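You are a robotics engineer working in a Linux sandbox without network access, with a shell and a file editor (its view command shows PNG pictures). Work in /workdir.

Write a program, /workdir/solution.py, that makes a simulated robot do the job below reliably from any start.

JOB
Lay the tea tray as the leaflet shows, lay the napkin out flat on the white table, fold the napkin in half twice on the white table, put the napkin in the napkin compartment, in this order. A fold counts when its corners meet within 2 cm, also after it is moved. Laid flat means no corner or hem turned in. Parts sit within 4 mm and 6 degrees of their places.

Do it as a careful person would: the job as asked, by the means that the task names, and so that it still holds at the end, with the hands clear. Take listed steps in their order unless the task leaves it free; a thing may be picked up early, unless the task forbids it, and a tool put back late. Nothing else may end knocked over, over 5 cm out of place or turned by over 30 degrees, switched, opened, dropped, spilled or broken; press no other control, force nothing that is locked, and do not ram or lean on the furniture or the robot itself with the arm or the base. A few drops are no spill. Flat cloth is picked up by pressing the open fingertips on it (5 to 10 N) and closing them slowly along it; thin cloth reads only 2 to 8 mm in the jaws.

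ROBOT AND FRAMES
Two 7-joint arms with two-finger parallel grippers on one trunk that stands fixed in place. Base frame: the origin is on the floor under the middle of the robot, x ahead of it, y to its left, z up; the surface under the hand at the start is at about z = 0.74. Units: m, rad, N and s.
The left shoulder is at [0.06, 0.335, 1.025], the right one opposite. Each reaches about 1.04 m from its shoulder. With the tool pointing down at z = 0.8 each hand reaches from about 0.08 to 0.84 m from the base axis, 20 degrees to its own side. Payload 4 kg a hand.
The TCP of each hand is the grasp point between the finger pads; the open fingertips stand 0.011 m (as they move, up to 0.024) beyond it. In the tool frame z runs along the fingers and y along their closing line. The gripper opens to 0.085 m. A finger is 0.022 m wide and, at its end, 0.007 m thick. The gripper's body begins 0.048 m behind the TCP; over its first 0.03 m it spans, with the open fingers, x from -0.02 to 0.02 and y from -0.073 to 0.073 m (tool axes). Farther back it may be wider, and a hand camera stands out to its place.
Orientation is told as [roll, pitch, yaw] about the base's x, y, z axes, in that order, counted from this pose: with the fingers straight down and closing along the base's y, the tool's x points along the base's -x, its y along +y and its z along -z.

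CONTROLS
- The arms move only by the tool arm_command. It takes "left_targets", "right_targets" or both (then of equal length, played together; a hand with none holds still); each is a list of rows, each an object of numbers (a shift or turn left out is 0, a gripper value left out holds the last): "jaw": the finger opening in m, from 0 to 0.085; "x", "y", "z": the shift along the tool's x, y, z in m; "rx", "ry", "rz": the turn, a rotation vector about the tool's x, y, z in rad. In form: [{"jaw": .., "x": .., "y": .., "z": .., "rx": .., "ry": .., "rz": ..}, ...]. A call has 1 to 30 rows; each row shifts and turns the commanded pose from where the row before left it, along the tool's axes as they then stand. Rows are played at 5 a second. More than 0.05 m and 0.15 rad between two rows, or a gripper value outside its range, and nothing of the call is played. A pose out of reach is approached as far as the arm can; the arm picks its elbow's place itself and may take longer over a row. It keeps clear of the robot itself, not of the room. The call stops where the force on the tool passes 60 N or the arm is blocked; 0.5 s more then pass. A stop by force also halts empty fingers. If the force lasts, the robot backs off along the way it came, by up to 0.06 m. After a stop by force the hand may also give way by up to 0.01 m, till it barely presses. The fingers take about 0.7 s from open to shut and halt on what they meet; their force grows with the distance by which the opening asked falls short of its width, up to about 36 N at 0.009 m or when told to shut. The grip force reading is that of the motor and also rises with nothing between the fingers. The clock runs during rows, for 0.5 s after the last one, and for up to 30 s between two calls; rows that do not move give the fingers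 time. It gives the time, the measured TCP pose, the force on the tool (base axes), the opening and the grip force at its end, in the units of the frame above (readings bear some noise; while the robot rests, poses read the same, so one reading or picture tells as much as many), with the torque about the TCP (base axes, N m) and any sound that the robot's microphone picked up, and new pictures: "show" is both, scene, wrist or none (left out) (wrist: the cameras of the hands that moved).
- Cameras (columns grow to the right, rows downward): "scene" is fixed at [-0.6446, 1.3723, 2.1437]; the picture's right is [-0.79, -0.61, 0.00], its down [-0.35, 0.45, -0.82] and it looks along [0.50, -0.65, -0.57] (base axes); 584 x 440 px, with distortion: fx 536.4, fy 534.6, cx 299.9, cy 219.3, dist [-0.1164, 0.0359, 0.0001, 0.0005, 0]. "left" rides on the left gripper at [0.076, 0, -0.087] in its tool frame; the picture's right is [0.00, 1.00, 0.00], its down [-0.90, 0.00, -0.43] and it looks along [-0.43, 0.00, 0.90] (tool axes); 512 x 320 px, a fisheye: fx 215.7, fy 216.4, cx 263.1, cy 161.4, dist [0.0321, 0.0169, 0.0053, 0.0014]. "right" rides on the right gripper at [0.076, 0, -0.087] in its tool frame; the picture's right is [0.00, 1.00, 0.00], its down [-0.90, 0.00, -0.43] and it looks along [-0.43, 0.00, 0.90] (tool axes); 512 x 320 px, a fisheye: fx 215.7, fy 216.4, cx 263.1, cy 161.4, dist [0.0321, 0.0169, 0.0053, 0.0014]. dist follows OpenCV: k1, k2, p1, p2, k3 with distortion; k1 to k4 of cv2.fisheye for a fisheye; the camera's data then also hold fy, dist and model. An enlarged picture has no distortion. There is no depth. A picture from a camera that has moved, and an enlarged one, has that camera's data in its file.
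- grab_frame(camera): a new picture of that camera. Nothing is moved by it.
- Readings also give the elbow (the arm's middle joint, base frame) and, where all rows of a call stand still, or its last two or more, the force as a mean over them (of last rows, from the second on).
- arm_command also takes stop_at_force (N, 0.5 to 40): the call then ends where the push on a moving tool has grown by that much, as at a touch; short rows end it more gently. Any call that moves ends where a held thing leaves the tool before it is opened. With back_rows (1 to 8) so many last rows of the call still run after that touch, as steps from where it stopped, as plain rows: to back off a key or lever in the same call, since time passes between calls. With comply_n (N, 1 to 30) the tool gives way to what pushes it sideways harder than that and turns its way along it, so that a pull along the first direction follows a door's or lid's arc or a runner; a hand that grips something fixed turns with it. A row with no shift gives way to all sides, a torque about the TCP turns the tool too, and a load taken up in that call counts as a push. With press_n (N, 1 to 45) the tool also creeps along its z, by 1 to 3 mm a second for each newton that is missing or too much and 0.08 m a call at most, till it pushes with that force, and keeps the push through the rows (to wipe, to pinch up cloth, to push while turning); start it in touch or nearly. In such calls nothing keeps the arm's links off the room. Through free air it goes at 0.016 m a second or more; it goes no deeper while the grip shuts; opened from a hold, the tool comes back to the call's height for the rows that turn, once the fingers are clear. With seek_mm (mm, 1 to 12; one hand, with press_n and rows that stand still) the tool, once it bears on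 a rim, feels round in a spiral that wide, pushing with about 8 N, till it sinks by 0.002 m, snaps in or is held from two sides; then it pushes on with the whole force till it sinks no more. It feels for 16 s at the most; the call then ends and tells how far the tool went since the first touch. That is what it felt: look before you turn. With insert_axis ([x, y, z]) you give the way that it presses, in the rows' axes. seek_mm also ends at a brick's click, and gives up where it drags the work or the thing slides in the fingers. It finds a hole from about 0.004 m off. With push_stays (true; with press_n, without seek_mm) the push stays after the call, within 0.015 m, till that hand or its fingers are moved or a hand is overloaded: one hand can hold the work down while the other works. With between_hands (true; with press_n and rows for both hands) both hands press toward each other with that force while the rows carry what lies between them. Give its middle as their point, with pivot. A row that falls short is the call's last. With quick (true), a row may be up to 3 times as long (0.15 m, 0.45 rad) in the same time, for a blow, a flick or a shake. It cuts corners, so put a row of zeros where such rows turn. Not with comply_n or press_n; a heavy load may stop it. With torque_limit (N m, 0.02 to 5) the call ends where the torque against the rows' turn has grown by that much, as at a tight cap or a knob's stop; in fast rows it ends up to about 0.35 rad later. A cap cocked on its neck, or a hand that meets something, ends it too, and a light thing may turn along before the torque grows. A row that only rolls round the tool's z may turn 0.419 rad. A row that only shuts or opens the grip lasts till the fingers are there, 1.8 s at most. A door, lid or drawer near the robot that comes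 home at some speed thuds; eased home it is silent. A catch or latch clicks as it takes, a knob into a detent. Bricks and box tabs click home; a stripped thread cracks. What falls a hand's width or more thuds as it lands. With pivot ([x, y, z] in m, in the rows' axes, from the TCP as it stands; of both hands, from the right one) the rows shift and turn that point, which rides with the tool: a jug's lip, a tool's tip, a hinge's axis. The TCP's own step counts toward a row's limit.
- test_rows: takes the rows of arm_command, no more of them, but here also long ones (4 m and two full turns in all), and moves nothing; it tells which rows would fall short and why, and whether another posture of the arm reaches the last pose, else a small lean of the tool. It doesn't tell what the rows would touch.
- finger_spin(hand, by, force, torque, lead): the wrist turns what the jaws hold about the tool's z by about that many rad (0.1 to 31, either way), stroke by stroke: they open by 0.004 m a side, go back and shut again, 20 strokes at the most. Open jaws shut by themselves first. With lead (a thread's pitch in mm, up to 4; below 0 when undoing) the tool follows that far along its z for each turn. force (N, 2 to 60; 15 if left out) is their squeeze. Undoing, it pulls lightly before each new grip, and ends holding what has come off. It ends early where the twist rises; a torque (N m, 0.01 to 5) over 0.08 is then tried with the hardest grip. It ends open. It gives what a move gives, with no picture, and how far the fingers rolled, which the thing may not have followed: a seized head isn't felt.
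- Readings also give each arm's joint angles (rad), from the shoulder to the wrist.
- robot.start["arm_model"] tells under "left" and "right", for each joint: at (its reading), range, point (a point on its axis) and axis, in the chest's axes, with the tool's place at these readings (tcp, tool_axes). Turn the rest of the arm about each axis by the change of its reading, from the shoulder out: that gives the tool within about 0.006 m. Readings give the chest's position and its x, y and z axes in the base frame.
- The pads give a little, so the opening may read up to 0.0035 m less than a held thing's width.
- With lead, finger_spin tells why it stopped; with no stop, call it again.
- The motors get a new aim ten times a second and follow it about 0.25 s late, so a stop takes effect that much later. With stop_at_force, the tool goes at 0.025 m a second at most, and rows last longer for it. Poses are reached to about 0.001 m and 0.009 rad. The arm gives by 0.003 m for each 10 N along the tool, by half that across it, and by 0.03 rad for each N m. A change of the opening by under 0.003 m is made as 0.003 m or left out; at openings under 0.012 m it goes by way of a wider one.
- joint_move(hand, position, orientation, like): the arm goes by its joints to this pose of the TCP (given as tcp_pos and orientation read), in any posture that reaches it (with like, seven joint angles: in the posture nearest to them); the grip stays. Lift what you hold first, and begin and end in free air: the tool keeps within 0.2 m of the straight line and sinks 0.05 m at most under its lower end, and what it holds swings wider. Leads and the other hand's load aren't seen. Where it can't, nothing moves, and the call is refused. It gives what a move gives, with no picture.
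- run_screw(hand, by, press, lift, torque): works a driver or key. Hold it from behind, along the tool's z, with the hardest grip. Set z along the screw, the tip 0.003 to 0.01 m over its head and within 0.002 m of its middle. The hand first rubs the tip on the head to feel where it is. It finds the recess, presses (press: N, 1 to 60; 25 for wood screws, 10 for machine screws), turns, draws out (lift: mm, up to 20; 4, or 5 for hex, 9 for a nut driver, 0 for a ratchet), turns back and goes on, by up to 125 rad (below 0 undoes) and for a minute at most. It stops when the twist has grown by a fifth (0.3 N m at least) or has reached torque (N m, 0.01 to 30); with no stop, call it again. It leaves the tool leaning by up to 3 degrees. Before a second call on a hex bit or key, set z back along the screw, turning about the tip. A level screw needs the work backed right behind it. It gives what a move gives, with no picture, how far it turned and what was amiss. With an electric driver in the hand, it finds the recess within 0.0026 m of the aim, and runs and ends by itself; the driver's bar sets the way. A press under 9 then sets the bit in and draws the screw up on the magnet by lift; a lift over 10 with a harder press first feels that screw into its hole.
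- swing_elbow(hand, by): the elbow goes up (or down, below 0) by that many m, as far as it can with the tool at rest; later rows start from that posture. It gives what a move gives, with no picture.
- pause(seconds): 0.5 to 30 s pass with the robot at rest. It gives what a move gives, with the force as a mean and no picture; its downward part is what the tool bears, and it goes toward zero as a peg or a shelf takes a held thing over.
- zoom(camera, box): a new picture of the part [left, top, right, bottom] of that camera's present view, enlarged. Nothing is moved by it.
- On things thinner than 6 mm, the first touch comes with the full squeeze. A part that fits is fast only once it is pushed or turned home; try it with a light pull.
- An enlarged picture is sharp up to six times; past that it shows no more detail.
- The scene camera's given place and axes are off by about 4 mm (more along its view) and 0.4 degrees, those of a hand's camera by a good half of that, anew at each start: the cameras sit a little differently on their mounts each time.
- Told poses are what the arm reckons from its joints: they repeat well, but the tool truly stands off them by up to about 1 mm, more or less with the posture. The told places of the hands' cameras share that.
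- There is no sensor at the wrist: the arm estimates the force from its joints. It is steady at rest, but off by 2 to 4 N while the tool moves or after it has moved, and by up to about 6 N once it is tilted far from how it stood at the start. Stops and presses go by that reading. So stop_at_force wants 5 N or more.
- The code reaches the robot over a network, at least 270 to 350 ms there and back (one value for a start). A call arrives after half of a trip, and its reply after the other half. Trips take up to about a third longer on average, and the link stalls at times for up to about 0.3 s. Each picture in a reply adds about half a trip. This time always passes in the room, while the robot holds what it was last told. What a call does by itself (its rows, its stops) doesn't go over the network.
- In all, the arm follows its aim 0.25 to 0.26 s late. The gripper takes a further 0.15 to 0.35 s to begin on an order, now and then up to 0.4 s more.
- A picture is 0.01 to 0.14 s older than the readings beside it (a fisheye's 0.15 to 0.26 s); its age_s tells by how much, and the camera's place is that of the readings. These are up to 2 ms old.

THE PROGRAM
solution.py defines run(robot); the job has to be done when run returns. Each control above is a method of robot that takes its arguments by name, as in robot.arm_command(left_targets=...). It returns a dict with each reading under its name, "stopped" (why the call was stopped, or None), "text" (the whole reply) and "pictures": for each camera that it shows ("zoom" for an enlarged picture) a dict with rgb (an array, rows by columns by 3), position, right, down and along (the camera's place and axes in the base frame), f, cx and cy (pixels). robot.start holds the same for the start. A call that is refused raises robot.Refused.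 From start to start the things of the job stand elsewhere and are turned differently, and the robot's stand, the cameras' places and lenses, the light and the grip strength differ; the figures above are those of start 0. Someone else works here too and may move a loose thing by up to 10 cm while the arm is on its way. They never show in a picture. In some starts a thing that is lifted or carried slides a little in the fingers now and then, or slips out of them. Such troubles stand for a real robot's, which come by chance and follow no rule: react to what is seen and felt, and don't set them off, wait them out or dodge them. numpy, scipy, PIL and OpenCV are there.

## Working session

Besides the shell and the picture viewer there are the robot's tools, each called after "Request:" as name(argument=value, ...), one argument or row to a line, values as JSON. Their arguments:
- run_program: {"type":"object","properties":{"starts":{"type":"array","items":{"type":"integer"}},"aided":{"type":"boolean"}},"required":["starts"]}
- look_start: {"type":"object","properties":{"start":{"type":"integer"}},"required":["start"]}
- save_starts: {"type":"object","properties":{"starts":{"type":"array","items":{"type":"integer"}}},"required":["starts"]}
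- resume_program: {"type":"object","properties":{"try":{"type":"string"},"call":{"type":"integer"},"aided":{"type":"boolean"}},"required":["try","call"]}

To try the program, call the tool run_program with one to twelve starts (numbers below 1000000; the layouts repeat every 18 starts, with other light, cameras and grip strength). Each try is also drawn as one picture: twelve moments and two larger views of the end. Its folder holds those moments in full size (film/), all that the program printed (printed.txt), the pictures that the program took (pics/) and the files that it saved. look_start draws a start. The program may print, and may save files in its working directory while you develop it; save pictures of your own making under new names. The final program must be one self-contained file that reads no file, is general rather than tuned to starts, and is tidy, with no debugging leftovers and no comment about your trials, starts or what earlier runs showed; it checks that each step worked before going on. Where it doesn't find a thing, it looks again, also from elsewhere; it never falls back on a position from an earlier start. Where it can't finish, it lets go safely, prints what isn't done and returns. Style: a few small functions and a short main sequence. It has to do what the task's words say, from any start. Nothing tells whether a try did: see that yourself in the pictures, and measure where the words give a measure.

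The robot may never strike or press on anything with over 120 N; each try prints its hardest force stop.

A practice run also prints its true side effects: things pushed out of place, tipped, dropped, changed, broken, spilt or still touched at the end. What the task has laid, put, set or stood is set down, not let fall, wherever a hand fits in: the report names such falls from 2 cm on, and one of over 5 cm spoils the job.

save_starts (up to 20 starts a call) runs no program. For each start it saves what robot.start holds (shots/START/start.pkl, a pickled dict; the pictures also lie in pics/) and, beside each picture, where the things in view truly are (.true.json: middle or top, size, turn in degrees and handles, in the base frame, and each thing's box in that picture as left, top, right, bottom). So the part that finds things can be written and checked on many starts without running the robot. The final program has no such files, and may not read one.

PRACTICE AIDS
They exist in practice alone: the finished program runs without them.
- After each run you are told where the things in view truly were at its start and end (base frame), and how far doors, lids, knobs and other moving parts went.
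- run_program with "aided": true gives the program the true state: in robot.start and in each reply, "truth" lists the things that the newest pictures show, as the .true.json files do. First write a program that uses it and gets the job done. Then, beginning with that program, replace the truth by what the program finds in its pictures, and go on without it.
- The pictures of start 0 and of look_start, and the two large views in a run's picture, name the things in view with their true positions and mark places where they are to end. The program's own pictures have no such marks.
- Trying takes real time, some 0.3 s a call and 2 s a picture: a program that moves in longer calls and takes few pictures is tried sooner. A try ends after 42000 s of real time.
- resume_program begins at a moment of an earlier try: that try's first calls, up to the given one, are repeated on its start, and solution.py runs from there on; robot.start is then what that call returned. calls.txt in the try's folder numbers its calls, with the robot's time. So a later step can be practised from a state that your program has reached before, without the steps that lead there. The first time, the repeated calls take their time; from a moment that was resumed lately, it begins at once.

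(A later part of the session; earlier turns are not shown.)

```bash
cd /workdir && cat src/cloth.py
```

```text
# ---------------------------------------------------------------- seeing the napkin

NAPKIN = 0.274                # the length of a hem
STRIPE = 0.0048               # the width of the check's white stripes

Tip = namedtuple("Tip", "xy inward angle")
Hem = namedtuple("Hem", "left right inward")
Corner = namedtuple("Corner", "xy inward gap")


class Cloth(Shape):
    """The napkin's outline in a map of the table."""

    def __init__(self, plan):
        r, g, b = plan.colours().transpose(2, 0, 1)
        super().__init__(plan, (b < 0.83 * r) & (g - b > 0.58 * (r - b)) & (g - b < 0.9 * (r - b)) & (r > 0.25), "napkin")
        self.plan, self.whiteness = plan, b / (r + 1e-6)
        self.share = self.area / NAPKIN ** 2

    def tip_at(self, xy, radius=0.03):
        near = self.inside[norm(self.inside - xy) < radius]
        return Tip(xy, unit(near.mean(0) - xy), 2 * len(near) * self.cell / radius ** 2)

    def tips(self):
        """The outline's outer bends, the sharpest first."""
        hull = cv2.convexHull(self.outline.astype(np.float32))[:, 0].astype(float)
        tips = []
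        for tip in sorted(map(self.tip_at, hull), key=lambda t: t.angle):
            if all(norm(tip.xy - t.xy) > (0.04 if t.angle < 1.8 else 0.02) for t in tips):
                tips.append(tip)
        return tips

    def tip_far_from(self, xy):
        return self.tip_at(self.outline[np.argmax(norm(self.outline - xy))])

    def hems(self):
        """Pairs of tips that may have a hem between them, each with how unlike a whole hem they look."""
        hems = []
        for a, b in permutations([t for t in self.tips() if 0.6 < t.angle < 2.6], 2):
            along, length = unit(a.xy - b.xy), norm(a.xy - b.xy)
            inward = np.array([along[1], -along[0]])
            inward *= np.sign((self.centre - a.xy) @ inward)
            beyond = -((self.outline - a.xy) @ inward).min()
            if 0.2 < length < 0.31 and beyond < 0.025 and -0.5 < heading(along) < 2.4 and b.xy[1] < max(0.3, a.xy[1] - 0.1):
                hems.append((abs(a.angle - 1.57) + abs(b.angle - 1.57) + abs(length - NAPKIN) / 0.04 + beyond / 0.03, Hem(a.xy, b.xy, inward)))
        return hems

    def corner(self, xy, inward):
        """Where the hems meet near a point, and how far short of that the cloth ends."""
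        sides = np.array([toward(heading(inward) + turn) for turn in (np.pi / 4, -np.pi / 4)])
        near = (self.outline[norm(self.outline - xy) < 0.06] - xy) @ sides.T
        hems = [near[(near[:, 1 - k] > 0.025) & (abs(near[:, k]) < 0.018), k] for k in (0, 1)]
        meet = np.array([np.median(hem) if len(hem) > 4 else 0.0 for hem in hems])
        on_diagonal = (near - meet)[abs((near - meet) @ [1, -1]) < 0.0042]
        return Corner(xy + meet @ sides, inward, on_diagonal.sum(1).min(initial=0.06) / np.sqrt(2))

    def whiteness_at(self, points):
        cells = np.round((points - self.plan.xy[0, 0]) / self.plan.res).astype(int).clip(0, len(self.whiteness) - 1)
        return self.whiteness[cells[..., 0], cells[..., 1]]

    def middle_row(self, way, insets):
        """Two points on the thread that halves the napkin, just inside its edges and the one along way first.
        That thread runs beside the middle stripe, on the side of the hem that has a stripe of its own."""
        ends = self.middle_line(way)
        along = unit(ends[0] - ends[1])
        across = np.array([-along[1], along[0]])
        rim = self.outline[abs((self.outline - self.centre) @ along) < 0.05]
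        side = max((1, -1), key=lambda s: np.median(self.whiteness_at(rim[s * (rim - self.centre) @ across > 0] - 0.003 * s * across)))
        offsets, points = np.linspace(-0.016, 0.016, 65), []
        for xy in (ends[0] - insets[0] * along, ends[1] + insets[1] * along):
            patch = xy + offsets[:, None, None] * across + 1.25 * offsets[16:-16, None] * along
            profile = np.convolve(np.median(self.whiteness_at(patch), 1), np.hanning(15), "same")
            points.append(xy + (offsets[np.argmax(profile)] + side * STRIPE / 2) * across)
        return points

    def overhang(self, way):
        """For layers that run along way from a crease: how far the longest reaches past half a hem."""
        corners = self.corners()
        a, b = corners[np.argsort(corners @ way)[:2]]
        out = unit([(a - b)[1], (b - a)[0]])
        return abs((self.outline - a) @ out).max() - NAPKIN / 2

    def corner_near(self, xy, out):
        """The corner that points along out: between the outline's tip and where the two hems would meet."""
        sides = np.array([toward(heading(out) + turn) for turn in (np.pi / 4, -np.pi / 4)])
        near = self.outline[norm(self.outline - xy) < 0.045]
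        if not len(near):
            raise Setback("a corner of the napkin is not where it was")
        tip = near[np.argmax(near @ out)]
        return (tip + (near[norm(near - tip) < 0.025] @ sides.T).max(0) @ sides) / 2


def table_edge(plan):
    """The x at which the white table begins in a map: the farthest line along which the colour changes."""
    change = norm(np.median(np.gradient(cv2.GaussianBlur(plan.rgb, (0, 0), 1.5), axis=0), 1))
    last = np.flatnonzero(change >= min(5, 0.3 * change.max()))[-1]
    return plan.xy[np.argmax(change * (abs(np.arange(len(change)) - last) < 8)), 0, 0]


# ---------------------------------------------------------------- handling the napkin

ONE_LAYER, FIRM, TWO_LAYERS = 0.0011, 0.00125, 0.0026   # the least that the jaws read on one layer, on a firm pinch of it and on two
STILL = {"z": 1e-4}
SPREAD_TRIES = 36

# A place to touch: the heading of the closing line, the turn or the slide that is to follow, and how far the closing line may be off.
Spot = namedtuple("Spot", "xy closing turn slide leeway", defaults=(0.0, np.zeros(2), 0.3))


def tip_spot(tip, inward, deeper, crosswise):
    """Where to pinch a tip, across or along it, so that both fingers press on it; it is to be turned until it points inward."""
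    inset = max(np.clip(0.026 / np.tan(min(tip.angle, 2.5) / 2), 0.026, 0.04) + deeper, 0 if crosswise else 0.046)
    return Spot(tip.xy + inset * tip.inward, heading(tip.inward) + crosswise * np.pi / 2, wrap(heading(inward) - heading(tip.inward)))


def slope(length, last=0.012):
    """The way (how far before its end, how high) on which hanging cloth is drawn onto the table."""
    return [(length + 0.08, length + 0.017), (length + 0.012, length - 0.008), (0.052, last + 0.02), (0, last)]


def comb(run, last=0.012):
    """The same from beyond the table's edge, which combs out what is turned under at the trailing hem."""
    return [(run - 0.08, 0.29), (run + 0.045, 0.29), (run + 0.045, 0.17), (run - 0.05, 0.11), (run - 0.15, 0.045), (0, last)]


class Hands:
    """The ways in which the two hands work on cloth."""

    def __init__(self, rig, tray):
        self.rig, self.tray = rig, tray
        self.tea_things = np.array([(*(tray + p.place), 0, 0, p.radius + 0.003, FLOOR_Z + p.seat + p.height) for p in PARTS])

    def parked(self, hand):
        return Pose(np.array([0.42, 0.58 if hand == "left" else self.tray[1] - 0.2, 1.0]), SIDE[hand] * np.pi, jaw=0.085)

    def clear(self):
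        """Take the empty hands up and aside."""
        rig = self.rig
        rig.attempt({h: [raised(rig.pose(h), max(0, TABLE_Z + 0.17 - rig.pose(h).p[2])), self.parked(h)] for h in HANDS})
        rig.settle(0.9)

    def room(self, pose):
        """How far a hand keeps from the leaflet behind and from the things on the tray."""
        balls, radii = hand_balls(pose), HAND_BALLS[:, 3]
        leaflet = 0.82 * (self.tray[0] + 0.18 - balls[:, 0]) + 0.57 * (balls[:, 2] - TABLE_Z)
        return min((leaflet - radii).min(), clearance(np.c_[balls, radii], self.tea_things))

    def grips(self, hand, spot, z, yaw=None):
        """The best poses in which a hand can touch a spot, each with a cost."""
        turns = [(wrap(spot.closing + np.pi / 2, 0, np.pi) + off * spot.leeway + k * np.pi, abs(off) * (spot.leeway > 0))
                 for off in np.linspace(-1, 1, 5 if spot.leeway else 1) for k in range(-2, 3)]
        grips = []
        for turn, off in turns if yaw is None else [(yaw, 0)]:
            for pitch in np.radians(np.arange(-40, 41, 4)):
                pose = fingertips_on(spot.xy, z, turn, pitch)
                twist = abs(turn - mid_yaw(hand, pose)), abs(turn + spot.turn - mid_yaw(hand, pose))
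                if (twist[0] < 2.8 or yaw is not None) and all(NEAR < norm(arm_span(hand, p)) < REACH and self.room(p) > 0.005 for p in (pose, shifted(pose, spot.slide))):
                    grips.append((0.5 * abs(pitch) + pitch ** 2 + off + 0.03 * twist[0] + 3 * max(0, twist[1] - 2.5), pose))
        if not grips:
            raise OutOfReach(f"the napkin is out of the {hand} hand's reach")
        return sorted(grips, key=lambda g: g[0])[:50]

    def choose_grips(self, spots, z, holder=None, yaws=None):
        options = {h: self.grips(h, s, z, yaws and yaws[h]) for h, s in spots.items()}
        if holder:
            options[holder] = [(0, self.rig.pose(holder))]
        if len(options) == 1:
            return {h: grips[0][1] for h, grips in options.items()}
        pairs = [(a[0] + b[0] + 40 * max(0, 0.02 - hand_gap(a[1], b[1])), a[1], b[1]) for a in options["left"] for b in options["right"]]
        best = dict(zip(HANDS, min(pairs, key=lambda p: p[0])[1:]))
        return {h: best[h] for h in spots}

    def touch(self, spots, z, jaw=0.0):
        """Bring the fingertips to just over the spots."""
        grips = {h: raised(g, -1.5 * jaw ** 2)._replace(jaw=jaw) for h, g in self.choose_grips(spots, z).items()}
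        self.rig.move({h: [raised(g, 0.08), raised(g, 0.015), g] for h, g in grips.items()})
        return grips

    def lift_off(self, hands, height=0.08):
        self.rig.attempt({h: [raised(self.rig.pose(h), height)] for h in hands})

    def pinch(self, spots, jaw=0.036, press=7, holder=None):
        """Press the open fingertips on the spots and shut them slowly; tells the poses in which the hands are to carry."""
        rig = self.rig
        on_tray = any(all(abs(spot.xy - self.tray) < TRAY / 2) for spot in spots.values())
        grips = self.choose_grips(spots, (FLOOR_Z if on_tray else TABLE_Z) + 0.001, holder)
        places = {**{h: rig.pose(h) for h in HANDS if h == holder}, **grips}
        span = places["left"].p - places["right"].p if len(places) == 2 else np.zeros(3)
        rows, ways = {}, {}
        for hand, grip in grips.items():
            R = axes(grip)
            touch = grip._replace(p=grip.p + R[:, 2] * 1.3 * jaw ** 2, jaw=jaw)
            aside = SIDE[hand] * unit(span)[:2]
            ways[hand] = [shifted(touch, 0.05 * aside, 0.13), raised(touch, 0.05), raised(touch, 0.012), raised(touch, 0.001)]
            give = -R[:2, 1] @ aside * jaw / 16
            rows[hand] = [STILL] * 6 + [{**STILL, "jaw": float(j), "y": float(give)} for j in np.linspace(jaw, 0, 9)[1:]] + [STILL] * 2
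        try:
            rig.move(ways)
        except Setback as setback:
            raise OutOfReach(setback) from None
        if rig.play(rows, press_n=press):
            rig.play({h: [{**STILL, "jaw": float(j)} for j in np.linspace(rig.width(h), 0, 5)[1:]] + [STILL] * 2 for h in grips}, press_n=6)
        self.lift_off(grips, 0.03)
        return {h: Pose(rig.pose(h).p, wrap(spots[h].closing + np.pi / 2, grips[h].yaw, np.pi) + spots[h].turn) for h in grips}

    def press_open(self, hands, way, jaw, slide):
        """Press the shut fingertips down and iron the cloth by opening them, while the hands slide along way."""
        rows = {}
        for hand in hands:
            along = float(axes(self.rig.pose(hand))[:2, 1] @ way)
            first = min(slide, jaw / 2)
            rows[hand] = ([STILL] * 5 + [{**STILL, "jaw": float(j), "y": along * first / 8} for j in np.linspace(0, jaw, 9)[1:]]
                          + [{**STILL, "y": along * (slide - first) / 4}] * 4)
        self.rig.play(rows, press_n=7.5)
        self.lift_off(hands)

    def check_hold(self, hands):
        for hand in hands:
            if not ONE_LAYER <= self.rig.width(hand) < 0.02:
                raise Setback(f"the {hand} hand has no proper hold of the napkin")

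    def span(self):
        return norm(fingertips(self.rig.pose("left")) - fingertips(self.rig.pose("right")))

    def side_by_side(self, carry, x, y_right):
        """End poses for both hands in a line along y, as far apart as they are now."""
        ys = {"right": y_right, "left": y_right + self.span() - 0.002}
        return {h: pose._replace(p=np.array([x, ys[h], 0])) for h, pose in carry.items()}

    def stretch(self, span):
        """Part the hands up to this span, or till the cloth is taut; tells by how much."""
        rig, before = self.rig, self.span()
        away = unit(rig.pose("left").p - rig.pose("right").p)[:2]
        if span > before + 0.005 and rig.attempt({"left": [shifted(rig.pose("left"), away * (span - before))]}, step=0.01, stop_at_force=5):
            rig.go("left", shifted(rig.pose("left"), -0.012 * away))
        self.check_hold(HANDS)
        return self.span() - before

    def hang(self, tops, lift):
        """Lift the cloth and take the hands to these poses; two keep their distance as they swing round."""
        starts = {h: raised(self.rig.pose(h), lift) for h in tops}
        ways = {h: [starts[h]] for h in tops}
        for s in (0.25, 0.5, 0.75) if len(tops) == 2 else ():
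            poses = {h: blend(starts[h], tops[h], s) for h in HANDS}
            chord = (fingertips(poses["left"]) - fingertips(poses["right"]))[:2]
            for h in HANDS:
                ways[h].append(shifted(poses[h], SIDE[h] * unit(chord) * (self.span() - 0.002 - norm(chord)) / 2))
        self.rig.move({h: ways[h] + [tops[h]] for h in tops})
        self.check_hold(tops)

    def drape(self, ends, way, descent, span=None):
        """Hang the cloth from the hands and draw it onto the table, so that it trails taut behind their end poses."""
        paths = {h: [end._replace(p=at(end.p[:2] - back * way, TABLE_Z + TIPS + up)) for back, up in descent] for h, end in ends.items()}
        self.hang({h: path[0] for h, path in paths.items()}, descent[0][1] * (0.36 if len(ends) == 2 else 0.95))
        if span:
            gain = self.stretch(span)
            paths["left"] = [shifted(pose, gain * Y) for pose in paths["left"]]
        self.rig.move({h: path[1:] for h, path in paths.items()}, step=0.03)

    def let_go(self, hands, way=(0, 0)):
        """Open the fingers and draw them off the cloth."""
        ways = {}
        for hand in hands:
            pose = opened(self.rig.pose(hand), 0.03)
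            clear = pose._replace(p=pose.p - 0.035 * axes(pose)[:, 2] + at(0.008 * np.array(way), 0))
            ways[hand] = [pose, shifted(pose, 0.002 * np.array(way)), clear, raised(clear, 0.05)]
        self.rig.move(ways)


class Napkin(Hands):
    """Spreads the napkin, on the free table between the tray and the table's left end."""

    def __init__(self, rig, tray):
        super().__init__(rig, tray)
        self.clear()
        self.edge = self.find_edge(tray + [-0.2, 0.5], 0.13)
        self.front, self.back = self.edge + 0.04, min(tray[0] + 0.15, 0.7)
        self.right = tray[1] + 0.18
        self.middle = np.array([self.back - NAPKIN / 2, self.right + NAPKIN / 2])
        self.last_hem = np.zeros(2)
        self.apex_crosswise = cycle((True, False))

    # ---- looking

    def find_edge(self, xy, half):
        self.rig.go("left", viewpoint("left", np.maximum(xy + 0.1 * X, [0.42, 0]), 0.4, np.pi))
        return table_edge(Plan(self.rig.look("left", at(xy, TABLE_Z), 1.45 * half), xy, half, TABLE_Z))

    def glance(self, hand, xy, half, z=TABLE_Z + 0.002):
        return Cloth(Plan(self.rig.look(hand, at(xy, z), half), xy, half * 1.1, z))

    def see(self, hand, xy, half, z=TABLE_Z + 0.002, aside=0.0):
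        self.rig.go(hand, viewpoint(hand, xy + aside * Y, min(0.46, 0.1 + 1.4 * half), SIDE[hand] * np.pi))
        return self.glance(hand, xy, half, z)

    def find(self):
        """Find the whole napkin, with both hands empty."""
        self.clear()
        for xy in self.middle + np.array([[0, 0.05], [0, 0.3], [-0.05, -0.2]]):
            try:
                cloth = self.see("left", xy, 0.3)
                if self.edge - 0.02 < cloth.centre[0] and cloth.centre[1] < self.right + 0.58:
                    return cloth if abs(cloth.outline - xy).max() < 0.29 else self.see("left", cloth.centre, 0.3)
            except Setback as setback:
                print("Looking for the napkin:", setback)
        raise Setback("the napkin was not found")

    def recover(self):
        """Lay down whatever the hands still hold, well inside the table."""
        rig = self.rig
        holding = [h for h in HANDS if ONE_LAYER <= rig.width(h) < 0.02]
        for hand in HANDS:
            if hand not in holding:
                rig.attempt({hand: [raised(rig.pose(hand), 0.002)._replace(jaw=max(0.04, rig.width(hand)))]})
                rig.attempt({hand: [raised(rig.pose(hand), max(0, TABLE_Z + 0.17 - rig.pose(hand).p[2])), self.parked(hand)]})
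        if holding:
            poses = {h: rig.pose(h) for h in holding}
            shift = self.middle - np.mean([p.p[:2] for p in poses.values()], 0)
            rig.attempt({h: [raised(p, 0.04), shifted(p, shift, 0.04), shifted(p, shift + 0.05 * X, TABLE_Z + 0.04 - p.p[2])] for h, p in poses.items()})
            rig.attempt({h: [rig.pose(h)._replace(jaw=0.04), raised(rig.pose(h), 0.1)] for h in holding})

    # ---- spreading

    def take_tip(self, hand, look, inward, holder=None, top_only=False):
        """Pinch the tip that look finds; after a miss again and farther in. For the top layer alone, the way of pinching changes each time."""
        for deeper in (0.012, 0.02, 0.04, 0.04) if top_only else (0.0, 0.012, 0.024):
            carry = self.pinch({hand: tip_spot(look(), inward, deeper, not top_only or next(self.apex_crosswise))}, holder=holder)
            if FIRM <= self.rig.width(hand) < (TWO_LAYERS if top_only else 0.02):
                return carry
            self.rig.go(hand, raised(self.rig.pose(hand), -0.02))
            self.let_go([hand])
        raise Setback(f"the {hand} hand could not take a corner")

    def untangle(self):
        """The tip that trails behind a hand is a corner, and behind a corner trails the opposite one. Laid down by
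        these two the napkin is a triangle, whose apex shares a hem with either."""
        rig = self.rig
        end = np.array([np.clip(0.46, self.front + 0.09, self.back - 0.12), self.right + 0.4])

        def handiest():
            return min(self.find().tips(), key=lambda t: t.angle - t.xy @ favoured
                       + 20 * np.clip(max(self.right - t.xy[1], self.front - t.xy[0], t.xy[0] - self.back), 0, 0.1))

        def trailing():
            return self.see("right", end - 0.26 * Y, 0.19).tip_far_from(end)

        def apex():
            return self.see("left", base + 0.1 * X, 0.2, aside=self.right + 0.24 - base[1]).tip_far_from(base - X)

        for favoured, least in ((2 * (Y - X), 0.315), (-6 * Y, 0.315), (-6 * Y, 0.28), (-6 * Y, 0.25)):
            self.drape({"left": self.take_tip("left", handiest, -Y)["left"]._replace(p=at(end, 0))}, Y, slope(0.35))
            if norm(trailing().xy - end) > least:
                break
            self.let_go(["left"], Y)
        else:
            raise Setback("the napkin would not come loose")
        carry = {"left": rig.pose("left")._replace(tilt=np.zeros(2)), **self.take_tip("right", trailing, Y, "left")}
        ends = self.side_by_side(carry, max(self.front + 0.02, 0.35), self.right + 0.02)
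        self.drape(ends, -X, slope(0.175), 0.325)
        self.let_go(["left"], -X)
        base = (ends["left"].p + ends["right"].p)[:2] / 2
        carry = {"right": carry["right"]._replace(yaw=carry["right"].yaw + np.pi / 4)}
        carry.update(self.take_tip("left", apex, -X - Y, "right", top_only=True))
        self.drape(self.side_by_side(carry, self.back, self.right + 0.027), X, comb(self.back - self.edge), 0.22)
        self.let_go(HANDS, X)
        self.last_hem = -X

    def lay_by(self, hem):
        """Pinch both ends of a hem, lay the napkin out behind it the same side up, and iron the pinches open."""
        along = unit(hem.left - hem.right)
        across = np.array([along[1], -along[0]])
        way, span = -np.sign(hem.inward @ across) * X, NAPKIN - 0.03
        x = self.back - 0.04 if way[0] > 0 else self.edge + 0.075
        carry = self.pinch({h: Spot(xy - 0.015 * SIDE[h] * along + 0.027 * hem.inward, heading(across), -heading(across)) for h, xy in zip(HANDS, hem)}, press=8)
        self.last_hem = -way
        self.check_hold(HANDS)
        spots = {h: Spot(end.p[:2], 0.0, slide=0.025 * way) for h, end in self.side_by_side(carry, x, self.right + 0.015).items()}
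        ends = self.choose_grips(spots, TABLE_Z + 0.001, yaws={h: carry[h].yaw for h in HANDS})
        self.drape(ends, way, comb(x - self.edge, 0.022) if way[0] > 0 else slope(0.23, 0.022), span)
        poses = {h: self.rig.pose(h) for h in HANDS}
        self.rig.move({h: [shifted(p, -0.004 * way, -0.009), shifted(p, -0.016 * way, ends[h].p[2] - p.p[2])] for h, p in poses.items()}, step=0.008)
        self.press_open(HANDS, way, 0.036, 0.038)

    def lay_by_best_hem(self, cloth, bent):
        """Lay the napkin out anew by the best hem in reach; tells whether there was one.
        The far hem and the right one let it be combed, which straightens bent corners if they trail."""
        def cost(flaw, hem):
            along = unit(hem.left - hem.right)
            uncombed = hem.inward @ [along[1], -along[0]] > 0
            held = sum(min(norm(c.xy - hem.left), norm(c.xy - hem.right)) < 0.06 for c in bent)
            return flaw + 0.6 * held + (hem.inward @ self.last_hem > 0.7) + (cloth.share > 0.85) * uncombed * (0.9 + 0.2 * hem.inward[0])

        for _, hem in sorted(cloth.hems(), key=lambda h: cost(*h)):
            try:
                self.lay_by(hem)
                return True
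            except OutOfReach:
                self.recover()
        return False

    def unbend(self, corner):
        """Take a corner that stands up by its faces, carry it inward and press its crease the other way."""
        rig, inward = self.rig, corner.inward
        hand, hinge = "left" if inward[1] < 0 else "right", corner.xy + max(corner.gap, 0.0095) * inward
        self.clear()
        grip = raised(self.touch({hand: Spot(hinge, heading(inward), slide=0.075 * inward, leeway=0)}, TABLE_Z + 0.003, 0.032)[hand], 0.0015)
        rig.go(hand, *[grip._replace(jaw=jaw) for jaw in (0.022, 0.014, 0.006, 0, 0, 0)])
        if rig.width(hand) >= ONE_LAYER:
            way = [shifted(grip, on * inward, up)._replace(jaw=None) for on, up in ((0.008, 0.018), (0.03, 0.028), (0.055, 0.018), (0.075, 0.003))]
            rig.go(hand, *way, step=0.015)
            rig.play({hand: [STILL] * 6}, press_n=8)
            self.lift_off([hand], 0.02)
            rig.go(hand, *way[2::-1], step=0.015)
        rig.go(hand, rig.pose(hand)._replace(jaw=0.03), raised(rig.pose(hand), 0.002), raised(rig.pose(hand), 0.08))

    def bent_corners(self, cloth, limit):
        """Look at each corner from right above; tells those that end short by more than the limit."""
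        points = sorted(cloth.corners(), key=lambda c: heading(c - cloth.centre))
        corners = [self.see("left", xy, 0.075).corner(xy, unit(np.mean(points, 0) - xy)) for xy in points]
        return [corner for corner in corners if corner.gap > limit]

    def spread(self):
        """Work on the napkin till it is seen to lie flat. Corners are unbent for as long as that helps; then it is laid out anew."""
        fruitless, lays_due, last_gaps = 0, 0, np.inf
        for count in range(SPREAD_TRIES):
            leeway = 0.0003 * max(0, count - SPREAD_TRIES / 2)
            try:
                cloth = self.find()
                bent = self.bent_corners(cloth, 0.0078 + leeway) if cloth.share > 0.88 else []
                if not bent and all(np.less(cloth.misfit(NAPKIN), np.array([0.012, 0.0095, 0.014]) + leeway)):
                    return cloth
                gaps = sum(corner.gap for corner in bent)
                if gaps > last_gaps - 0.003:
                    lays_due = 2
                if bent and lays_due <= 0:
                    last_gaps = gaps
                    for corner in bent:
                        self.unbend(corner)
                    continue
                fruitless, lays_due, last_gaps = fruitless + (cloth.share < 0.85) + (cloth.share < 0.7), lays_due - 1, np.inf
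                if fruitless > 5 or cloth.share < 0.48 or not self.lay_by_best_hem(cloth, bent):
                    fruitless = lays_due = 0
                    self.untangle()
            except Setback as setback:
                print("Spreading the napkin:", setback)
                self.recover()
        raise Setback("the napkin would not lie flat")
```

```bash
cd /workdir && cat src/fold.py src/hooks.py src/m7.py; cat sm.py; ls runs | tail -40
```

```text
# ---------------------------------------------------------------- folding and stowing the napkin

# The doubled napkin lies a little askew, so that its near right corners hang over the table's edge and can be taken by their faces.
SKEW, STRIP_OVERHANG, SQUARE_OVERHANG = 0.2, 0.022, 0.027
ALONG, ACROSS = toward(np.pi / 2 - SKEW), toward(-SKEW)

# A grip by the faces: the way that the fingers point, their lean, how far they reach in, and how low they pass under the corner.
Bite = namedtuple("Bite", "way lean depth under")
STRIP_BITE = Bite(ALONG, 0.7, 0.019, 0.04)
SQUARE_BITES = {"left": Bite(toward(0.13 - np.pi / 2), 0.9, 0.023, 0.04), "right": Bite(toward(np.pi / 2 - 0.13), 0.8, 0.019, 0.033)}

# The first fold's way down: how far before the end, how high, how far the fingers lean back.
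DESCENT = ((0.175, 0.14, 0), (0.175, 0.075, 0.2), (0.1, 0.04, 0.45), (0.03, 0.02, 0.65), (0.012, 0.013, 0.65), (0, 0.008, 0.65))
# The second fold's way over: the part of the way, the height, the part of the right hand's half turn, the left hand's lean.
FLIP = ((0.03, 0.02, 0, 0.6), (0.12, 0.045, 0.1, 0.3), (0.32, 0.07, 0.35, -0.1), (0.52, 0.08, 0.6, -0.4),
        (0.77, 0.06, 0.85, -0.55), (0.93, 0.028, 1, -0.55), (1, 0.011, 1, -0.55))
# The way down into the compartment: how far before the end, how high.
DRAPE = ((0.1, 0.17), (0.085, 0.118), (0.03, 0.04), (0.012, 0.018), (0, 0.012))


def face_grip(hand, xy, up, way, lean):
    """The pose that has the shut fingertips over a point, closing along way and leaning that way."""
    return leaned(Pose(at(xy, TABLE_Z + up + TIPS), wrap(heading(way) + np.pi / 2, SIDE[hand] * np.pi, np.pi)), lean * way)


def crease_grip(xy, up, turn, lean=0.65):
    """The right hand's pose on the first crease, leaning outward as far as it reaches and, past that, along the crease."""
    for tilt in [-a * ACROSS for a in np.arange(lean, 0.25, -0.03)] + [-min(lean, 0.25) * ACROSS + b * ALONG for b in np.arange(0, 1, 0.03)]:
        pose = leaned(Pose(at(xy, TABLE_Z + up + TIPS), -SKEW - np.pi * (0.5 + turn)), tilt)
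        if norm(arm_span("right", pose)) < REACH:
            break
    return pose


class Folder(Napkin):
    """Folds the flat napkin and puts it in its compartment; leeway is added to what the checks of the folds allow."""

    def __init__(self, rig, tray, leeway):
        super().__init__(rig, tray)
        self.leeway = leeway

    def take_measure(self, cloth):
        """Find out how the left camera sits, and with it just where the table ends."""
        self.rig.calibrate("left", at(cloth.centre, TABLE_Z + 0.002), 0.2, Cloth)
        self.edge = self.find_edge(np.array([self.edge, self.right + 0.34]), 0.05)

    def fold_once(self, cloth, corner):
        """Pinch up both ends of the middle thread, comb the hanging halves over the table's edge and lay them down.
        The right hand keeps its hold."""
        rig = self.rig
        ends = cloth.middle_row(Y, (0.016, 0.016))
        closing = heading(ends[0] - ends[1]) - np.pi / 2
        carry = self.pinch({h: Spot(xy, closing, -closing - SKEW, leeway=0) for h, xy in zip(HANDS, ends)}, jaw=0.042, press=9)
        self.check_hold(HANDS)
        right = corner + 0.122 * ACROSS + 0.016 * ALONG
        left = right + (self.span() - 0.002) * ALONG
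        paths = {"left": [leaned(carry["left"]._replace(p=at(left - back * ACROSS, TABLE_Z + TIPS + up)), -lean * ACROSS) for back, up, lean in DESCENT],
                 "right": [crease_grip(right - back * ACROSS, up, 0, lean) for back, up, lean in DESCENT]}
        self.hang({h: path[0] for h, path in paths.items()}, 0.05)
        rig.move({h: path[1:] for h, path in paths.items()}, step=0.03)
        self.check_hold(HANDS)
        wide = opened(rig.pose("left"), 0.03)
        rig.go("left", wide, *[shifted(wide, back * ACROSS, up) for back, up in ((0.012, 0.008), (0.025, 0.02), (0.025, 0.07))])
        return self.see("left", corner + NAPKIN * (ALONG / 2 + ACROSS / 4), 0.18)

    def take_by_faces(self, hand, corner, out, bite, most=0.005):
        """Bring a finger up under a corner that points along out over the table's edge, and shut the other on it.
        A hold thicker than most has rumpled the corner and is taken again."""
        rig, aside = self.rig, -0.035 * X

        def grip(depth, jaw=0.08):
            return opened(face_grip(hand, np.array([self.edge - 0.014, (corner + depth * bite.way)[1]]), 0.002, bite.way, bite.lean), jaw)

        over = shifted(grip(-0.007), aside, 0.07)
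        upright = leaned(shifted(over, 0.08 * bite.way, 0.1), -bite.lean * bite.way)
        rig.go(hand, shifted(upright, -0.14 * bite.way) if hand == "right" else upright, over)
        for last in (False, True):
            corner = self.glance(hand, corner, 0.06).corner_near(corner, unit(out))
            under = raised(grip(bite.depth + 0.01), -bite.under)
            rig.go(hand, shifted(under, aside), step=0.03)
            rig.go(hand, under, *[grip(bite.depth + jaw / 16, jaw) for jaw in np.linspace(0.08, -0.016, 13).clip(0)], step=0.012)
            if last or ONE_LAYER <= rig.width(hand) < most:
                break
            rig.go(hand, *[grip(bite.depth, jaw) for jaw in np.linspace(0.01, 0.08, 8)], under, shifted(under, aside), over, step=0.015)
        self.check_hold([hand])
        return corner

    def fold_twice(self, strip, corner):
        """Carry the right end of the doubled napkin over onto its left end."""
        rig = self.rig
        target = strip.farthest(ALONG - ACROSS)
        corner = self.take_by_faces("left", corner, -ALONG - ACROSS, STRIP_BITE)
        starts = {h: fingertips(rig.pose(h))[:2] for h in HANDS}

        def carry(steps):
            ends = {h: target + ((starts[h] - corner) @ ACROSS + aside) * ACROSS - depth * ALONG
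                    for h, aside, depth in (("left", 0.004, STRIP_BITE.depth), ("right", 0.005, 0.012))}
            xy = {h: [starts[h] + s * (ends[h] - starts[h]) for s, *_ in steps] for h in HANDS}
            rig.move({"left": [face_grip("left", c, up, ALONG, lean) for c, (_, up, _, lean) in zip(xy["left"], steps)],
                      "right": [crease_grip(c - 0.008 * np.sin(np.pi * s) * ACROSS, up + 0.004, turn) for c, (s, up, turn, _) in zip(xy["right"], steps)]}, step=0.018)
            self.check_hold(HANDS)

        for steps in (FLIP[:4], FLIP[4:5]):
            carry(steps)
            target = self.glance("left", target, 0.06).corner_near(target, unit(ALONG - ACROSS))
        carry(FLIP[5:6])
        carry(FLIP[6:])
        self.let_go(["right"])
        self.let_go(["left"])
        self.clear()
        return self.see("left", target + NAPKIN / 4 * (ACROSS - ALONG), 0.13, TABLE_Z + 0.005)

    def check_folds(self, square):
        """Layers that have shifted on each other make the outline longer than half a hem, or notch its corner."""
        over = square.sides() - NAPKIN / 2
        faults = (over.max(), (over[:2] + over[2:]).max() / 2, -over.min(), square.misfit(NAPKIN / 2)[0])
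        if any(np.greater(faults, np.array([0.0105, 0.007, 0.016, 0.012]) + self.leeway)):
            raise Setback("the corners of the folded napkin do not meet")

    def fold(self, cloth):
        self.take_measure(cloth)
        corner = np.array([self.edge - STRIP_OVERHANG, max(0.02, self.right - 0.01, 0.31 - 0.8 * self.edge)])
        strip = self.fold_once(self.find(), corner)
        if abs(strip.share - 0.5) > 0.05 or strip.overhang(-ACROSS) > 0.008 + self.leeway:
            raise Setback("the first fold is not in the middle")
        square = self.fold_twice(strip, corner)
        self.check_folds(square)
        return square

    def slide(self, square):
        """Press the folded napkin with the open fingers and slide it so that its near side hangs over the table's edge."""
        left, right = square.middle_line(Y)
        along = unit(left - right)
        across = np.array([along[1], -along[0]])
        corner = square.corner_near(square.farthest(along - across), unit(along - across))
        start = corner - 0.058 * along + 0.042 * across
        end = np.array([self.edge - SQUARE_OVERHANG + 0.042, max(start[1], 0.6 - 0.9 * self.edge)])
        turn = wrap(np.pi / 2 - heading(along))
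        self.touch({"left": Spot(start, heading(along), turn, end - start, 0)}, TABLE_Z + 0.009, 0.075)
        pose = self.rig.pose("left")
        slide = self.rig.rows({"left": [shifted(pose, end - start)._replace(yaw=pose.yaw + turn)]}, 0.006)
        self.rig.play({"left": [STILL] * 6 + slide["left"] + [STILL]}, press_n=7)
        self.lift_off(["left"])
        return self.see("left", end + 0.026 * X - 0.01 * Y, 0.13, TABLE_Z + 0.005)

    def slide_to_edge(self, square):
        for _ in range(3):
            square = self.slide(square)
            if abs(np.sort(square.corners()[:, 0])[:2] - self.edge + SQUARE_OVERHANG).max() < 0.007:
                return square
        raise Setback("the folded napkin would not slide to the table's edge")

    def stow(self, square, compartment):
        """Both hands take the napkin's near side, the left one at its four corners, and drape it into the compartment.
        The right hand then holds the layers down while the left one draws out from under them."""
        rig, leans = self.rig, {"left": 0.7, "right": 0.5}
        square = self.slide_to_edge(square)
        for hand in HANDS:
            out = SIDE[hand] * Y - X
            self.take_by_faces(hand, square.farthest(out), out, SQUARE_BITES[hand], 0.005 if hand == "left" else 0.02)
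        starts = {h: fingertips(rig.pose(h))[:2] - 0.001 * SIDE[h] * Y for h in HANDS}
        shift = compartment - square.centre - 0.005 * X
        path = [(0.005 * X, 0.03), (0.06 * X, 0.17)] + [(shift + back * X, up) for back, up in DRAPE]
        for stops, step in ((path[:2], 0.02), (path[2:3], 0.025), (path[3:], 0.012)):
            rig.move({h: [face_grip(h, starts[h] + offset, up, SQUARE_BITES[h].way, leans[h]) for offset, up in stops] for h in HANDS}, step)
            self.check_hold(HANDS)
        self.let_go(["right"], -Y)
        pin = face_grip("right", starts["left"] + shift + [0.008, -0.045], 0.02, Y, 0.4)._replace(jaw=0.0)
        rig.go("right", raised(pin, 0.05), pin)
        rig.play({"right": [STILL] * 8}, press_n=6, push_stays=True)
        self.let_go(["left"])
        self.lift_off(["right"])
        self.clear()
        square = self.see("right", compartment, 0.13, FLOOR_Z + 0.005)
        if not 0.2 < square.share < 0.29 or (abs(square.outline - compartment) > COMPARTMENT / 2).any():
            raise Setback("the napkin does not lie folded in its compartment")


# ---- development hooks
import time, os, builtins, json
T0=time.time(); N=[0]; RIG=[None]
def log(*a):
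    with open('log.txt','a') as f: builtins.print(*a,file=f)
def print(*a): log('PRINT',*a)
def tr(rig,name):
    t=[t for t in (getattr(rig,'reply',{}).get('truth') or rig.robot.start.get('truth') or []) if t['name']==name]
    return t[0] if t else None
def variant(n):
    for k in range(1000):
        try: os.mkdir(f'/workdir/tmp/var/{k}'); return k%n
        except FileExistsError: pass
def rep(rig,tag,hands=HANDS):
    r=rig.last
    log(tag,'t',r.get('time'),'real %.0f'%(time.time()-T0),*[f"| {h[0]} jaw {1000*r[h+'_gripper_width']:.1f} p {np.round(r[h+'_tcp_pos'],3).tolist()} yaw {np.degrees(rig.pose(h).yaw):.0f} tilt {np.degrees(norm(rig.pose(h).tilt)):.0f} F {np.round(r[h+'_contact_force']).astype(int).tolist()}" for h in hands])
def hook(cls,name,before=None,after=None):
    f=getattr(cls,name)
    def g(self,*a,**k):
        if before: before(self,*a,**k)
        r=f(self,*a,**k)
        if after: after(self,r,*a,**k)
        return r
    setattr(cls,name,g)
hook(Rig,'__init__',after=lambda s,r,*a: RIG.__setitem__(0,s))
WALL=[]
def _played(s,r,*a,**k):
    if not WALL: t=tr(s,'white table'); WALL.append(t['top'][1]-0.69 if t else -9)
    if s.last['right_elbow'][1]-WALL[0]<0.13: log('  ELBOW gap %.3f'%(s.last['right_elbow'][1]-WALL[0]),'t',s.last['time'])
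    if r: log('  STOPPED',r[:110])
    for l in s.last['text'].split('\n'):
        if 'out of reach' in l: log('  REACH t',s.last['time'],l[:5],l[l.find('row'):][:160],s.last[l[:5].strip()+'_joint angles'] if l[:5].strip() in HANDS else '')
hook(Rig,'play',after=_played)
def corner_note(n):
    c=np.array(n['own_corners']); d=norm(c[:,None]-c[None])
    if d.max()<0.08:
        c=c[ORDER or np.argsort(-c[:,2])]; e=np.round(1000*(c-c.mean(0))).astype(int)
        return 'SPREAD %.0f x %s y %s z %s'%(1000*d.max(),e[:,0].tolist(),e[:,1].tolist(),np.round(1000*(c[:,2]-TABLE_Z)).astype(int).tolist())
    if n['lies_open']>0.4 and np.sort(d,1)[:,1].max()<0.05:
        pr=[(ORDER[1],ORDER[0]),(ORDER[2],ORDER[3])] if ORDER else [(i,j) for i in range(4) for j in range(i) if d[i,j]<0.05]
        return 'PAIRS %s'%[np.round(1000*(c[i]-c[j])).astype(int).tolist() for i,j in pr]
    return 'open %.2f hems %s z %s'%(n['lies_open'],np.round(1000*norm(c-np.roll(c,1,0))).astype(int).tolist(),np.round(1000*(c[:,2]-TABLE_Z)).astype(int).tolist())
def _cloth(s,r,plan):
    if plan.xy.shape[0]<180: return
    im=np.ascontiguousarray(np.clip(plan.colours()[...,::-1]*170,0,255).astype(np.uint8))
    ij=lambda q:tuple(int(round(v)) for v in ((np.array(q[:2])-plan.xy[0,0])/plan.res)[::-1])
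    for q in s.outline[::4]: cv2.circle(im,ij(q),0,(0,0,255))
    n=tr(RIG[0],'napkin')
    if n:
        for k,q in enumerate(n['own_corners']): cv2.circle(im,ij(q),4,(255,0,0),1); cv2.putText(im,str(k),tuple(np.add(ij(q),(5,0)).tolist()),0,0.5,(255,0,0))
    lo=np.maximum(np.array(ij(s.outline.min(0)))-30,0); hi=np.array(ij(s.outline.max(0)))+30
    cv2.imwrite(f'v{N[0]:02d}.png',im[lo[1]:hi[1],lo[0]:hi[0]])
    try:
        log('VIEW',N[0],'t',RIG[0].last.get('time'),'area %.2f'%s.share,'sides',np.round(1000*norm(s.corners()-np.roll(s.corners(),1,0))).astype(int).tolist(),'misfit',np.round(1000*np.array(s.misfit(NAPKIN))).astype(int).tolist()[:2],
        'over %.0f %.0f'%(1000*s.overhang(-X),1000*s.overhang(Y)) if s.share<0.6 else '',corner_note(n) if n else '','top %.0f'%(1000*(n['top_z']-TABLE_Z)) if n else '')
    except Exception as e: log('VIEW',N[0],e)
    N[0]+=1
def tray_note(rig,tray):
    rig.reply=rig.robot.grab_frame(camera='scene'); out=[]
    t=tr(rig,'tea tray')
    for p in PARTS:
        n=tr(rig,p.name)
        if n and t: out.append('%.1f'%(1000*norm(np.array(n['centre'][:2])-t['centre'][:2]-p.place)))
    log('TRAY off',*out,'real %.0f'%(time.time()-T0))
class _Spy:
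    def __init__(s,robot): s.r=robot
    def __getattr__(s,k): return getattr(s.r,k)
    def zoom(s,**k):
        RIG[0].reply=s.r.zoom(**k); return RIG[0].reply
    def swing_elbow(s,**k):
        e=RIG[0].last['right_elbow']; r=s.r.swing_elbow(**k); log('  swing',np.round(e,2).tolist(),'->',np.round(r['right_elbow'],2).tolist()); return r
    def joint_move(s,**k):
        log('  settle',k['hand'],RIG[0].last[k['hand']+'_joint angles']); return s.r.joint_move(**k)
hook(Rig,'__init__',after=lambda s,r,robot: setattr(s,'robot',_Spy(robot)))
if 'Cloth' in globals():
    hook(Cloth,'__init__',after=_cloth)
    hook(Hands,'stretch',after=lambda s,r,span: log('  stretch to %.3f got %.3f'%(span,s.span())))
    for _n in ('untangle','lay_by','unbend','fold_once','fold_twice','stow'): hook(Folder,_n,before=lambda s,*a,_n=_n,**k: log('DO',_n,'real %.0f'%(time.time()-T0),*([np.round(a[0].inward,1).tolist()] if _n=='lay_by' else [])))
    hook(Hands,'pinch',after=lambda s,r,spots,**k: rep(s.rig,'  pinched',list(spots)))
VAR={}; ORDER=[]; SN=[0]
def snap(rig,tag,cam='right'):
    rig.reply=rig.robot.grab_frame(camera=cam); n=tr(rig,'napkin')
    cv2.imwrite(f's{SN[0]:02d}_{tag}.png',rig.reply['pictures'][cam]['rgb'][...,::-1]); SN[0]+=1
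    if n: log('   snap',tag,'jaw %.1f'%(1000*rig.width(cam)),corner_note(n))
def _order(s,*a):
    c=np.array(tr(s.rig,'napkin')['own_corners']); r=np.argsort(c[:,1]); R,L=sorted(r[:2],key=lambda i:c[i,0]),sorted(r[2:],key=lambda i:c[i,0])
    ORDER[:]=[int(i) for i in (R[1],R[0],L[0],L[1])]; log('ORDER ABCD',ORDER,'z',np.round(1000*(c[ORDER,2]-TABLE_Z)).astype(int).tolist())
if 'Folder' in globals():
    hook(Folder,'fold_once',before=lambda *a: _order(*a))
    hook(Folder,'spread',before=lambda s: ORDER.clear())
    hook(Folder,'find_edge',after=lambda s,r,*a: log('edge err %.1f'%(1000*(r-tr(s.rig,'white table')['top'][0]+0.35))))
    STAGE=['']; REF=[None]; CAP=[1e9]; ZN=[0]
    def trace(rig,tag,cam='left'):
        rig.reply=rig.robot.grab_frame(camera=cam); n=tr(rig,'napkin')
        if n and ORDER:
            c=np.array(n['own_corners'])[ORDER]
            if REF[0] is None: REF[0]=at(c[3],TABLE_Z)
            e=np.round(1000*(c-REF[0])).astype(int); d=norm(c[:,None]-c[None]).max()
            log('   tr %-9s'%tag,'jaws %.1f %.1f'%(1000*rig.width('left'),1000*rig.width('right')),'B-A',(e[1]-e[0]).tolist(),'C-D',(e[2]-e[3]).tolist(),'D',e[3].tolist(),*(['A-D',(e[0]-e[3]).tolist(),'S %.0f'%(1000*d)] if d<0.06 else []))
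    def stage(name):
        def f(s,*a,**k): STAGE[0]=name; REF[0]=None
        return f
    hook(Folder,'fold_twice',before=stage('fold2'),after=stage(''))
    hook(Folder,'fold_once',before=stage('fold1'),after=lambda s,*a: (trace(s.rig,'strip'),stage('')(s)))
    hook(Rig,'play',before=lambda s,rows,**k: STAGE[0]=='fold1' and k.get('press_n') and log('   prepress Fz',[round(s.last[h+'_contact_force'][2],1) for h in rows]))
    def _bitten(s,r,hand,*a):
        if hand=='left':
            st=STAGE[0]; STAGE[0]='bite'+st; s.rig.look(hand,fingertips(s.rig.pose(hand)),0.04); STAGE[0]=st
    hook(Folder,'take_by_faces',after=_bitten)
    hook(Folder,'stow',before=stage('stow'),after=stage(''))
    hook(Folder,'recover',before=stage(''))
    hook(Hands,'check_hold',after=lambda s,r,hands,*a: STAGE[0] and trace(s.rig,STAGE[0]))
    hook(Hands,'let_go',after=lambda s,r,hands,*a: STAGE[0] and trace(s.rig,'let '+hands[0]))
    def _looked(s,pic,hand,centre,half):
        n=tr(s,'napkin')
        with open('looks.jsonl','a') as f: builtins.print(json.dumps(dict(k=ZN[0],view=N[0],stage=STAGE[0],hand=hand,centre=centre.tolist(),half=half,order=list(ORDER),napkin=n,cam={k:np.array(v).tolist() for k,v in pic.items() if k!='rgb'})),file=f)
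        ZN[0]+=1
    hook(Rig,'look',after=_looked)
    def _near(s,r,xy,out):
        n=tr(RIG[0],'napkin')
        if n and ORDER:
            c=np.array(n['own_corners'])[ORDER]; c=c[norm(c[:,:2]-r)<0.035]
            log('   corner seen; true at',np.round(1000*(c[:,:2]-r)).astype(int).tolist())
    hook(Cloth,'corner_near',after=_near)
    class TimeUp(Exception): pass
    def _cap(s):
        if time.time()-T0>CAP[0]: raise TimeUp()
    hook(Folder,'find',before=_cap)
    def close_looks(s,square,hand,z):
        c=square.corners(); STAGE[0]='close'
        for w in (Y-X,-Y-X):
            try: s.see(hand,c[np.argmax(c@w)],0.05,z)
            except Setback as e: log('close look',e)
        STAGE[0]=''
    def _gap(s,r,xy,inward):
        c=np.array(tr(RIG[0],'napkin')['own_corners']); k=np.argmin(norm(c[:,:2]-xy))
        GAPS.append('c%d gap %.1f z %.0f in %.0f'%(k,1000*r.gap,1000*(c[k,2]-TABLE_Z),1000*(c[k,:2]-r.xy)@inward))
    GAPS=[]
    hook(Cloth,'corner',after=_gap)
    hook(Folder,'bent_corners',before=lambda *a: GAPS.clear(),after=lambda *a: log('  gaps',' | '.join(GAPS)))


_run=run
def _faults(s,square):
    over = square.sides() - NAPKIN / 2
    n=tr(s.rig,'napkin')
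    log('CHECK',np.round(1000*np.array((over.max(), (over[:2] + over[2:]).max() / 2, -over.min(), square.misfit(NAPKIN / 2)[0])),1).tolist(),'leeway',s.leeway,corner_note(n) if n else '')
hook(Folder,'check_folds',before=_faults)
TR=[None]
hook(Tray,'__init__',after=lambda s,r,*a: TR.__setitem__(0,s))
hook(Folder,'__init__',before=lambda s,rig,*a: tray_note(rig,TR[0]))
hook(Folder,'spread',after=lambda s,r: log('FLAT real %.0f'%(time.time()-T0)))
hook(Folder,'fold_twice',after=lambda s,r,*a: close_looks(s,r,'left',TABLE_Z+0.003))
hook(Folder,'stow',after=lambda s,r,*a: log('DONE real %.0f'%(time.time()-T0)))
def run(robot):
    CAP[0]=3900
    try:
        _run(robot)
        log('FIRST END real %.0f'%(time.time()-T0))
        while TR[0] and time.time()-T0<3000:
            put_napkin_away(RIG[0],TR[0])
            check_tray(TR[0])
    except Setback as e:
        log('SETBACK',e)
    except TimeUp:
        log('TIME UP')
    if TR[0]: tray_note(RIG[0],TR[0])
"""sm.py RUN [mode] [starts]: mode s = spreading, f = folding and stowing"""
import sys,glob,re
run=sys.argv[1]; mode=sys.argv[2]; only=sys.argv[3:]
for d in sorted(glob.glob(f'runs/{run}_start*')):
    st=d.split('start')[1]
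    if only and st not in only: continue
    L=[re.sub(r' +',' ',l.strip()).replace(', ',',') for l in open(d+'/log.txt')]
    out=[]; seen={}
    if mode=='s':
        area=''; pins=[]; infold=False
        for l in L:
            m=re.match(r'VIEW (\d+) .*area (\S+)',l)
            if m: area='v%s:%s'%(m[1],m[2][1:] if m[2][0]=='0' else m[2])
            elif l.startswith('pinched') and not infold: out.append('p'+'/'.join(re.findall(r'jaw (\S+)',l)))
            elif l.startswith('gaps'): out.append('g'+','.join('%.0f'%float(g) for g in re.findall(r'gap (\S+)',l)))
            elif l.startswith('DO '):
                k=l.split()[1]; infold=k in('fold_once','fold_twice','stow')
                out+= [k.upper()] if infold else [area,{'untangle':'U','lay_by':'L'+l[l.find('['):].replace('0.0','0').replace('1.0','1'),'unbend':'B'}[k]]
            elif l.startswith(('FLAT','DONE','TIME','FIRST')): out.append('<'+l.replace('real ','')+'>')
            elif l.startswith(('PRINT','STOPPED','REACH','ELBOW')) and 'changed by as much' not in l:
                k=l[:45]; seen[k]=seen.get(k,0)+1
                if seen[k]<=2: out.append('{'+l.split(': ')[-1][:60]+'}')
        print('==',st,' '.join(out[:110]))
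    else:
        print('==',st); on=False; prev=''; n=0
        for l in L:
            if l.startswith('ORDER'): on=True
            if l.startswith('TRAY'): on=False
            if not on or l.startswith(('DO ','settle','swing','ORDER','CHECK')) and not l.startswith('CHECK') or 'changed by as much' in l: continue
            if l.startswith('tr '):
                tag=l.split()[1]; n=n+1 if tag==prev else 1; prev=tag
                if (tag=='fold2' and 1<n<5) or (tag=='stow' and n in(2,4)) or (tag=='fold1' and n==1) or tag=='strip' or l.startswith('tr let right'): continue
                l=l[3:].replace('jaws ','')
            if l.startswith('corner seen') and mode=='f': continue
            if l.startswith('pinched'): l='pinched '+' '.join(re.findall(r'jaw (\S+)',l))+' tilt '+' '.join(re.findall(r'tilt (\S+)',l))
            if l.startswith('CHECK'): l=l[:l.find('leeway')]
            l=re.sub(r'^VIEW (\d+) t \S+ area ',r'V\1 ',l); l=re.sub(r'sides \S+ misfit \S+ ','',l)
            print('  ',l[:120])
066_start17
066_start2
066_start3
066_start5
066_start7
066_start8
067_start3
068_start0
068_start11
068_start14
068_start7
069_start108
069_start109
069_start112
069_start113
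069_start114
069_start117
069_start118
069_start119
069_start120
069_start122
069_start123
069_start124
070_start0
070_start11
070_start14
070_start3
070_start7
071_start126
071_start128
071_start129
071_start130
071_start133
071_start134
071_start136
071_start137
071_start139
071_start140
071_start141
071_start143
```

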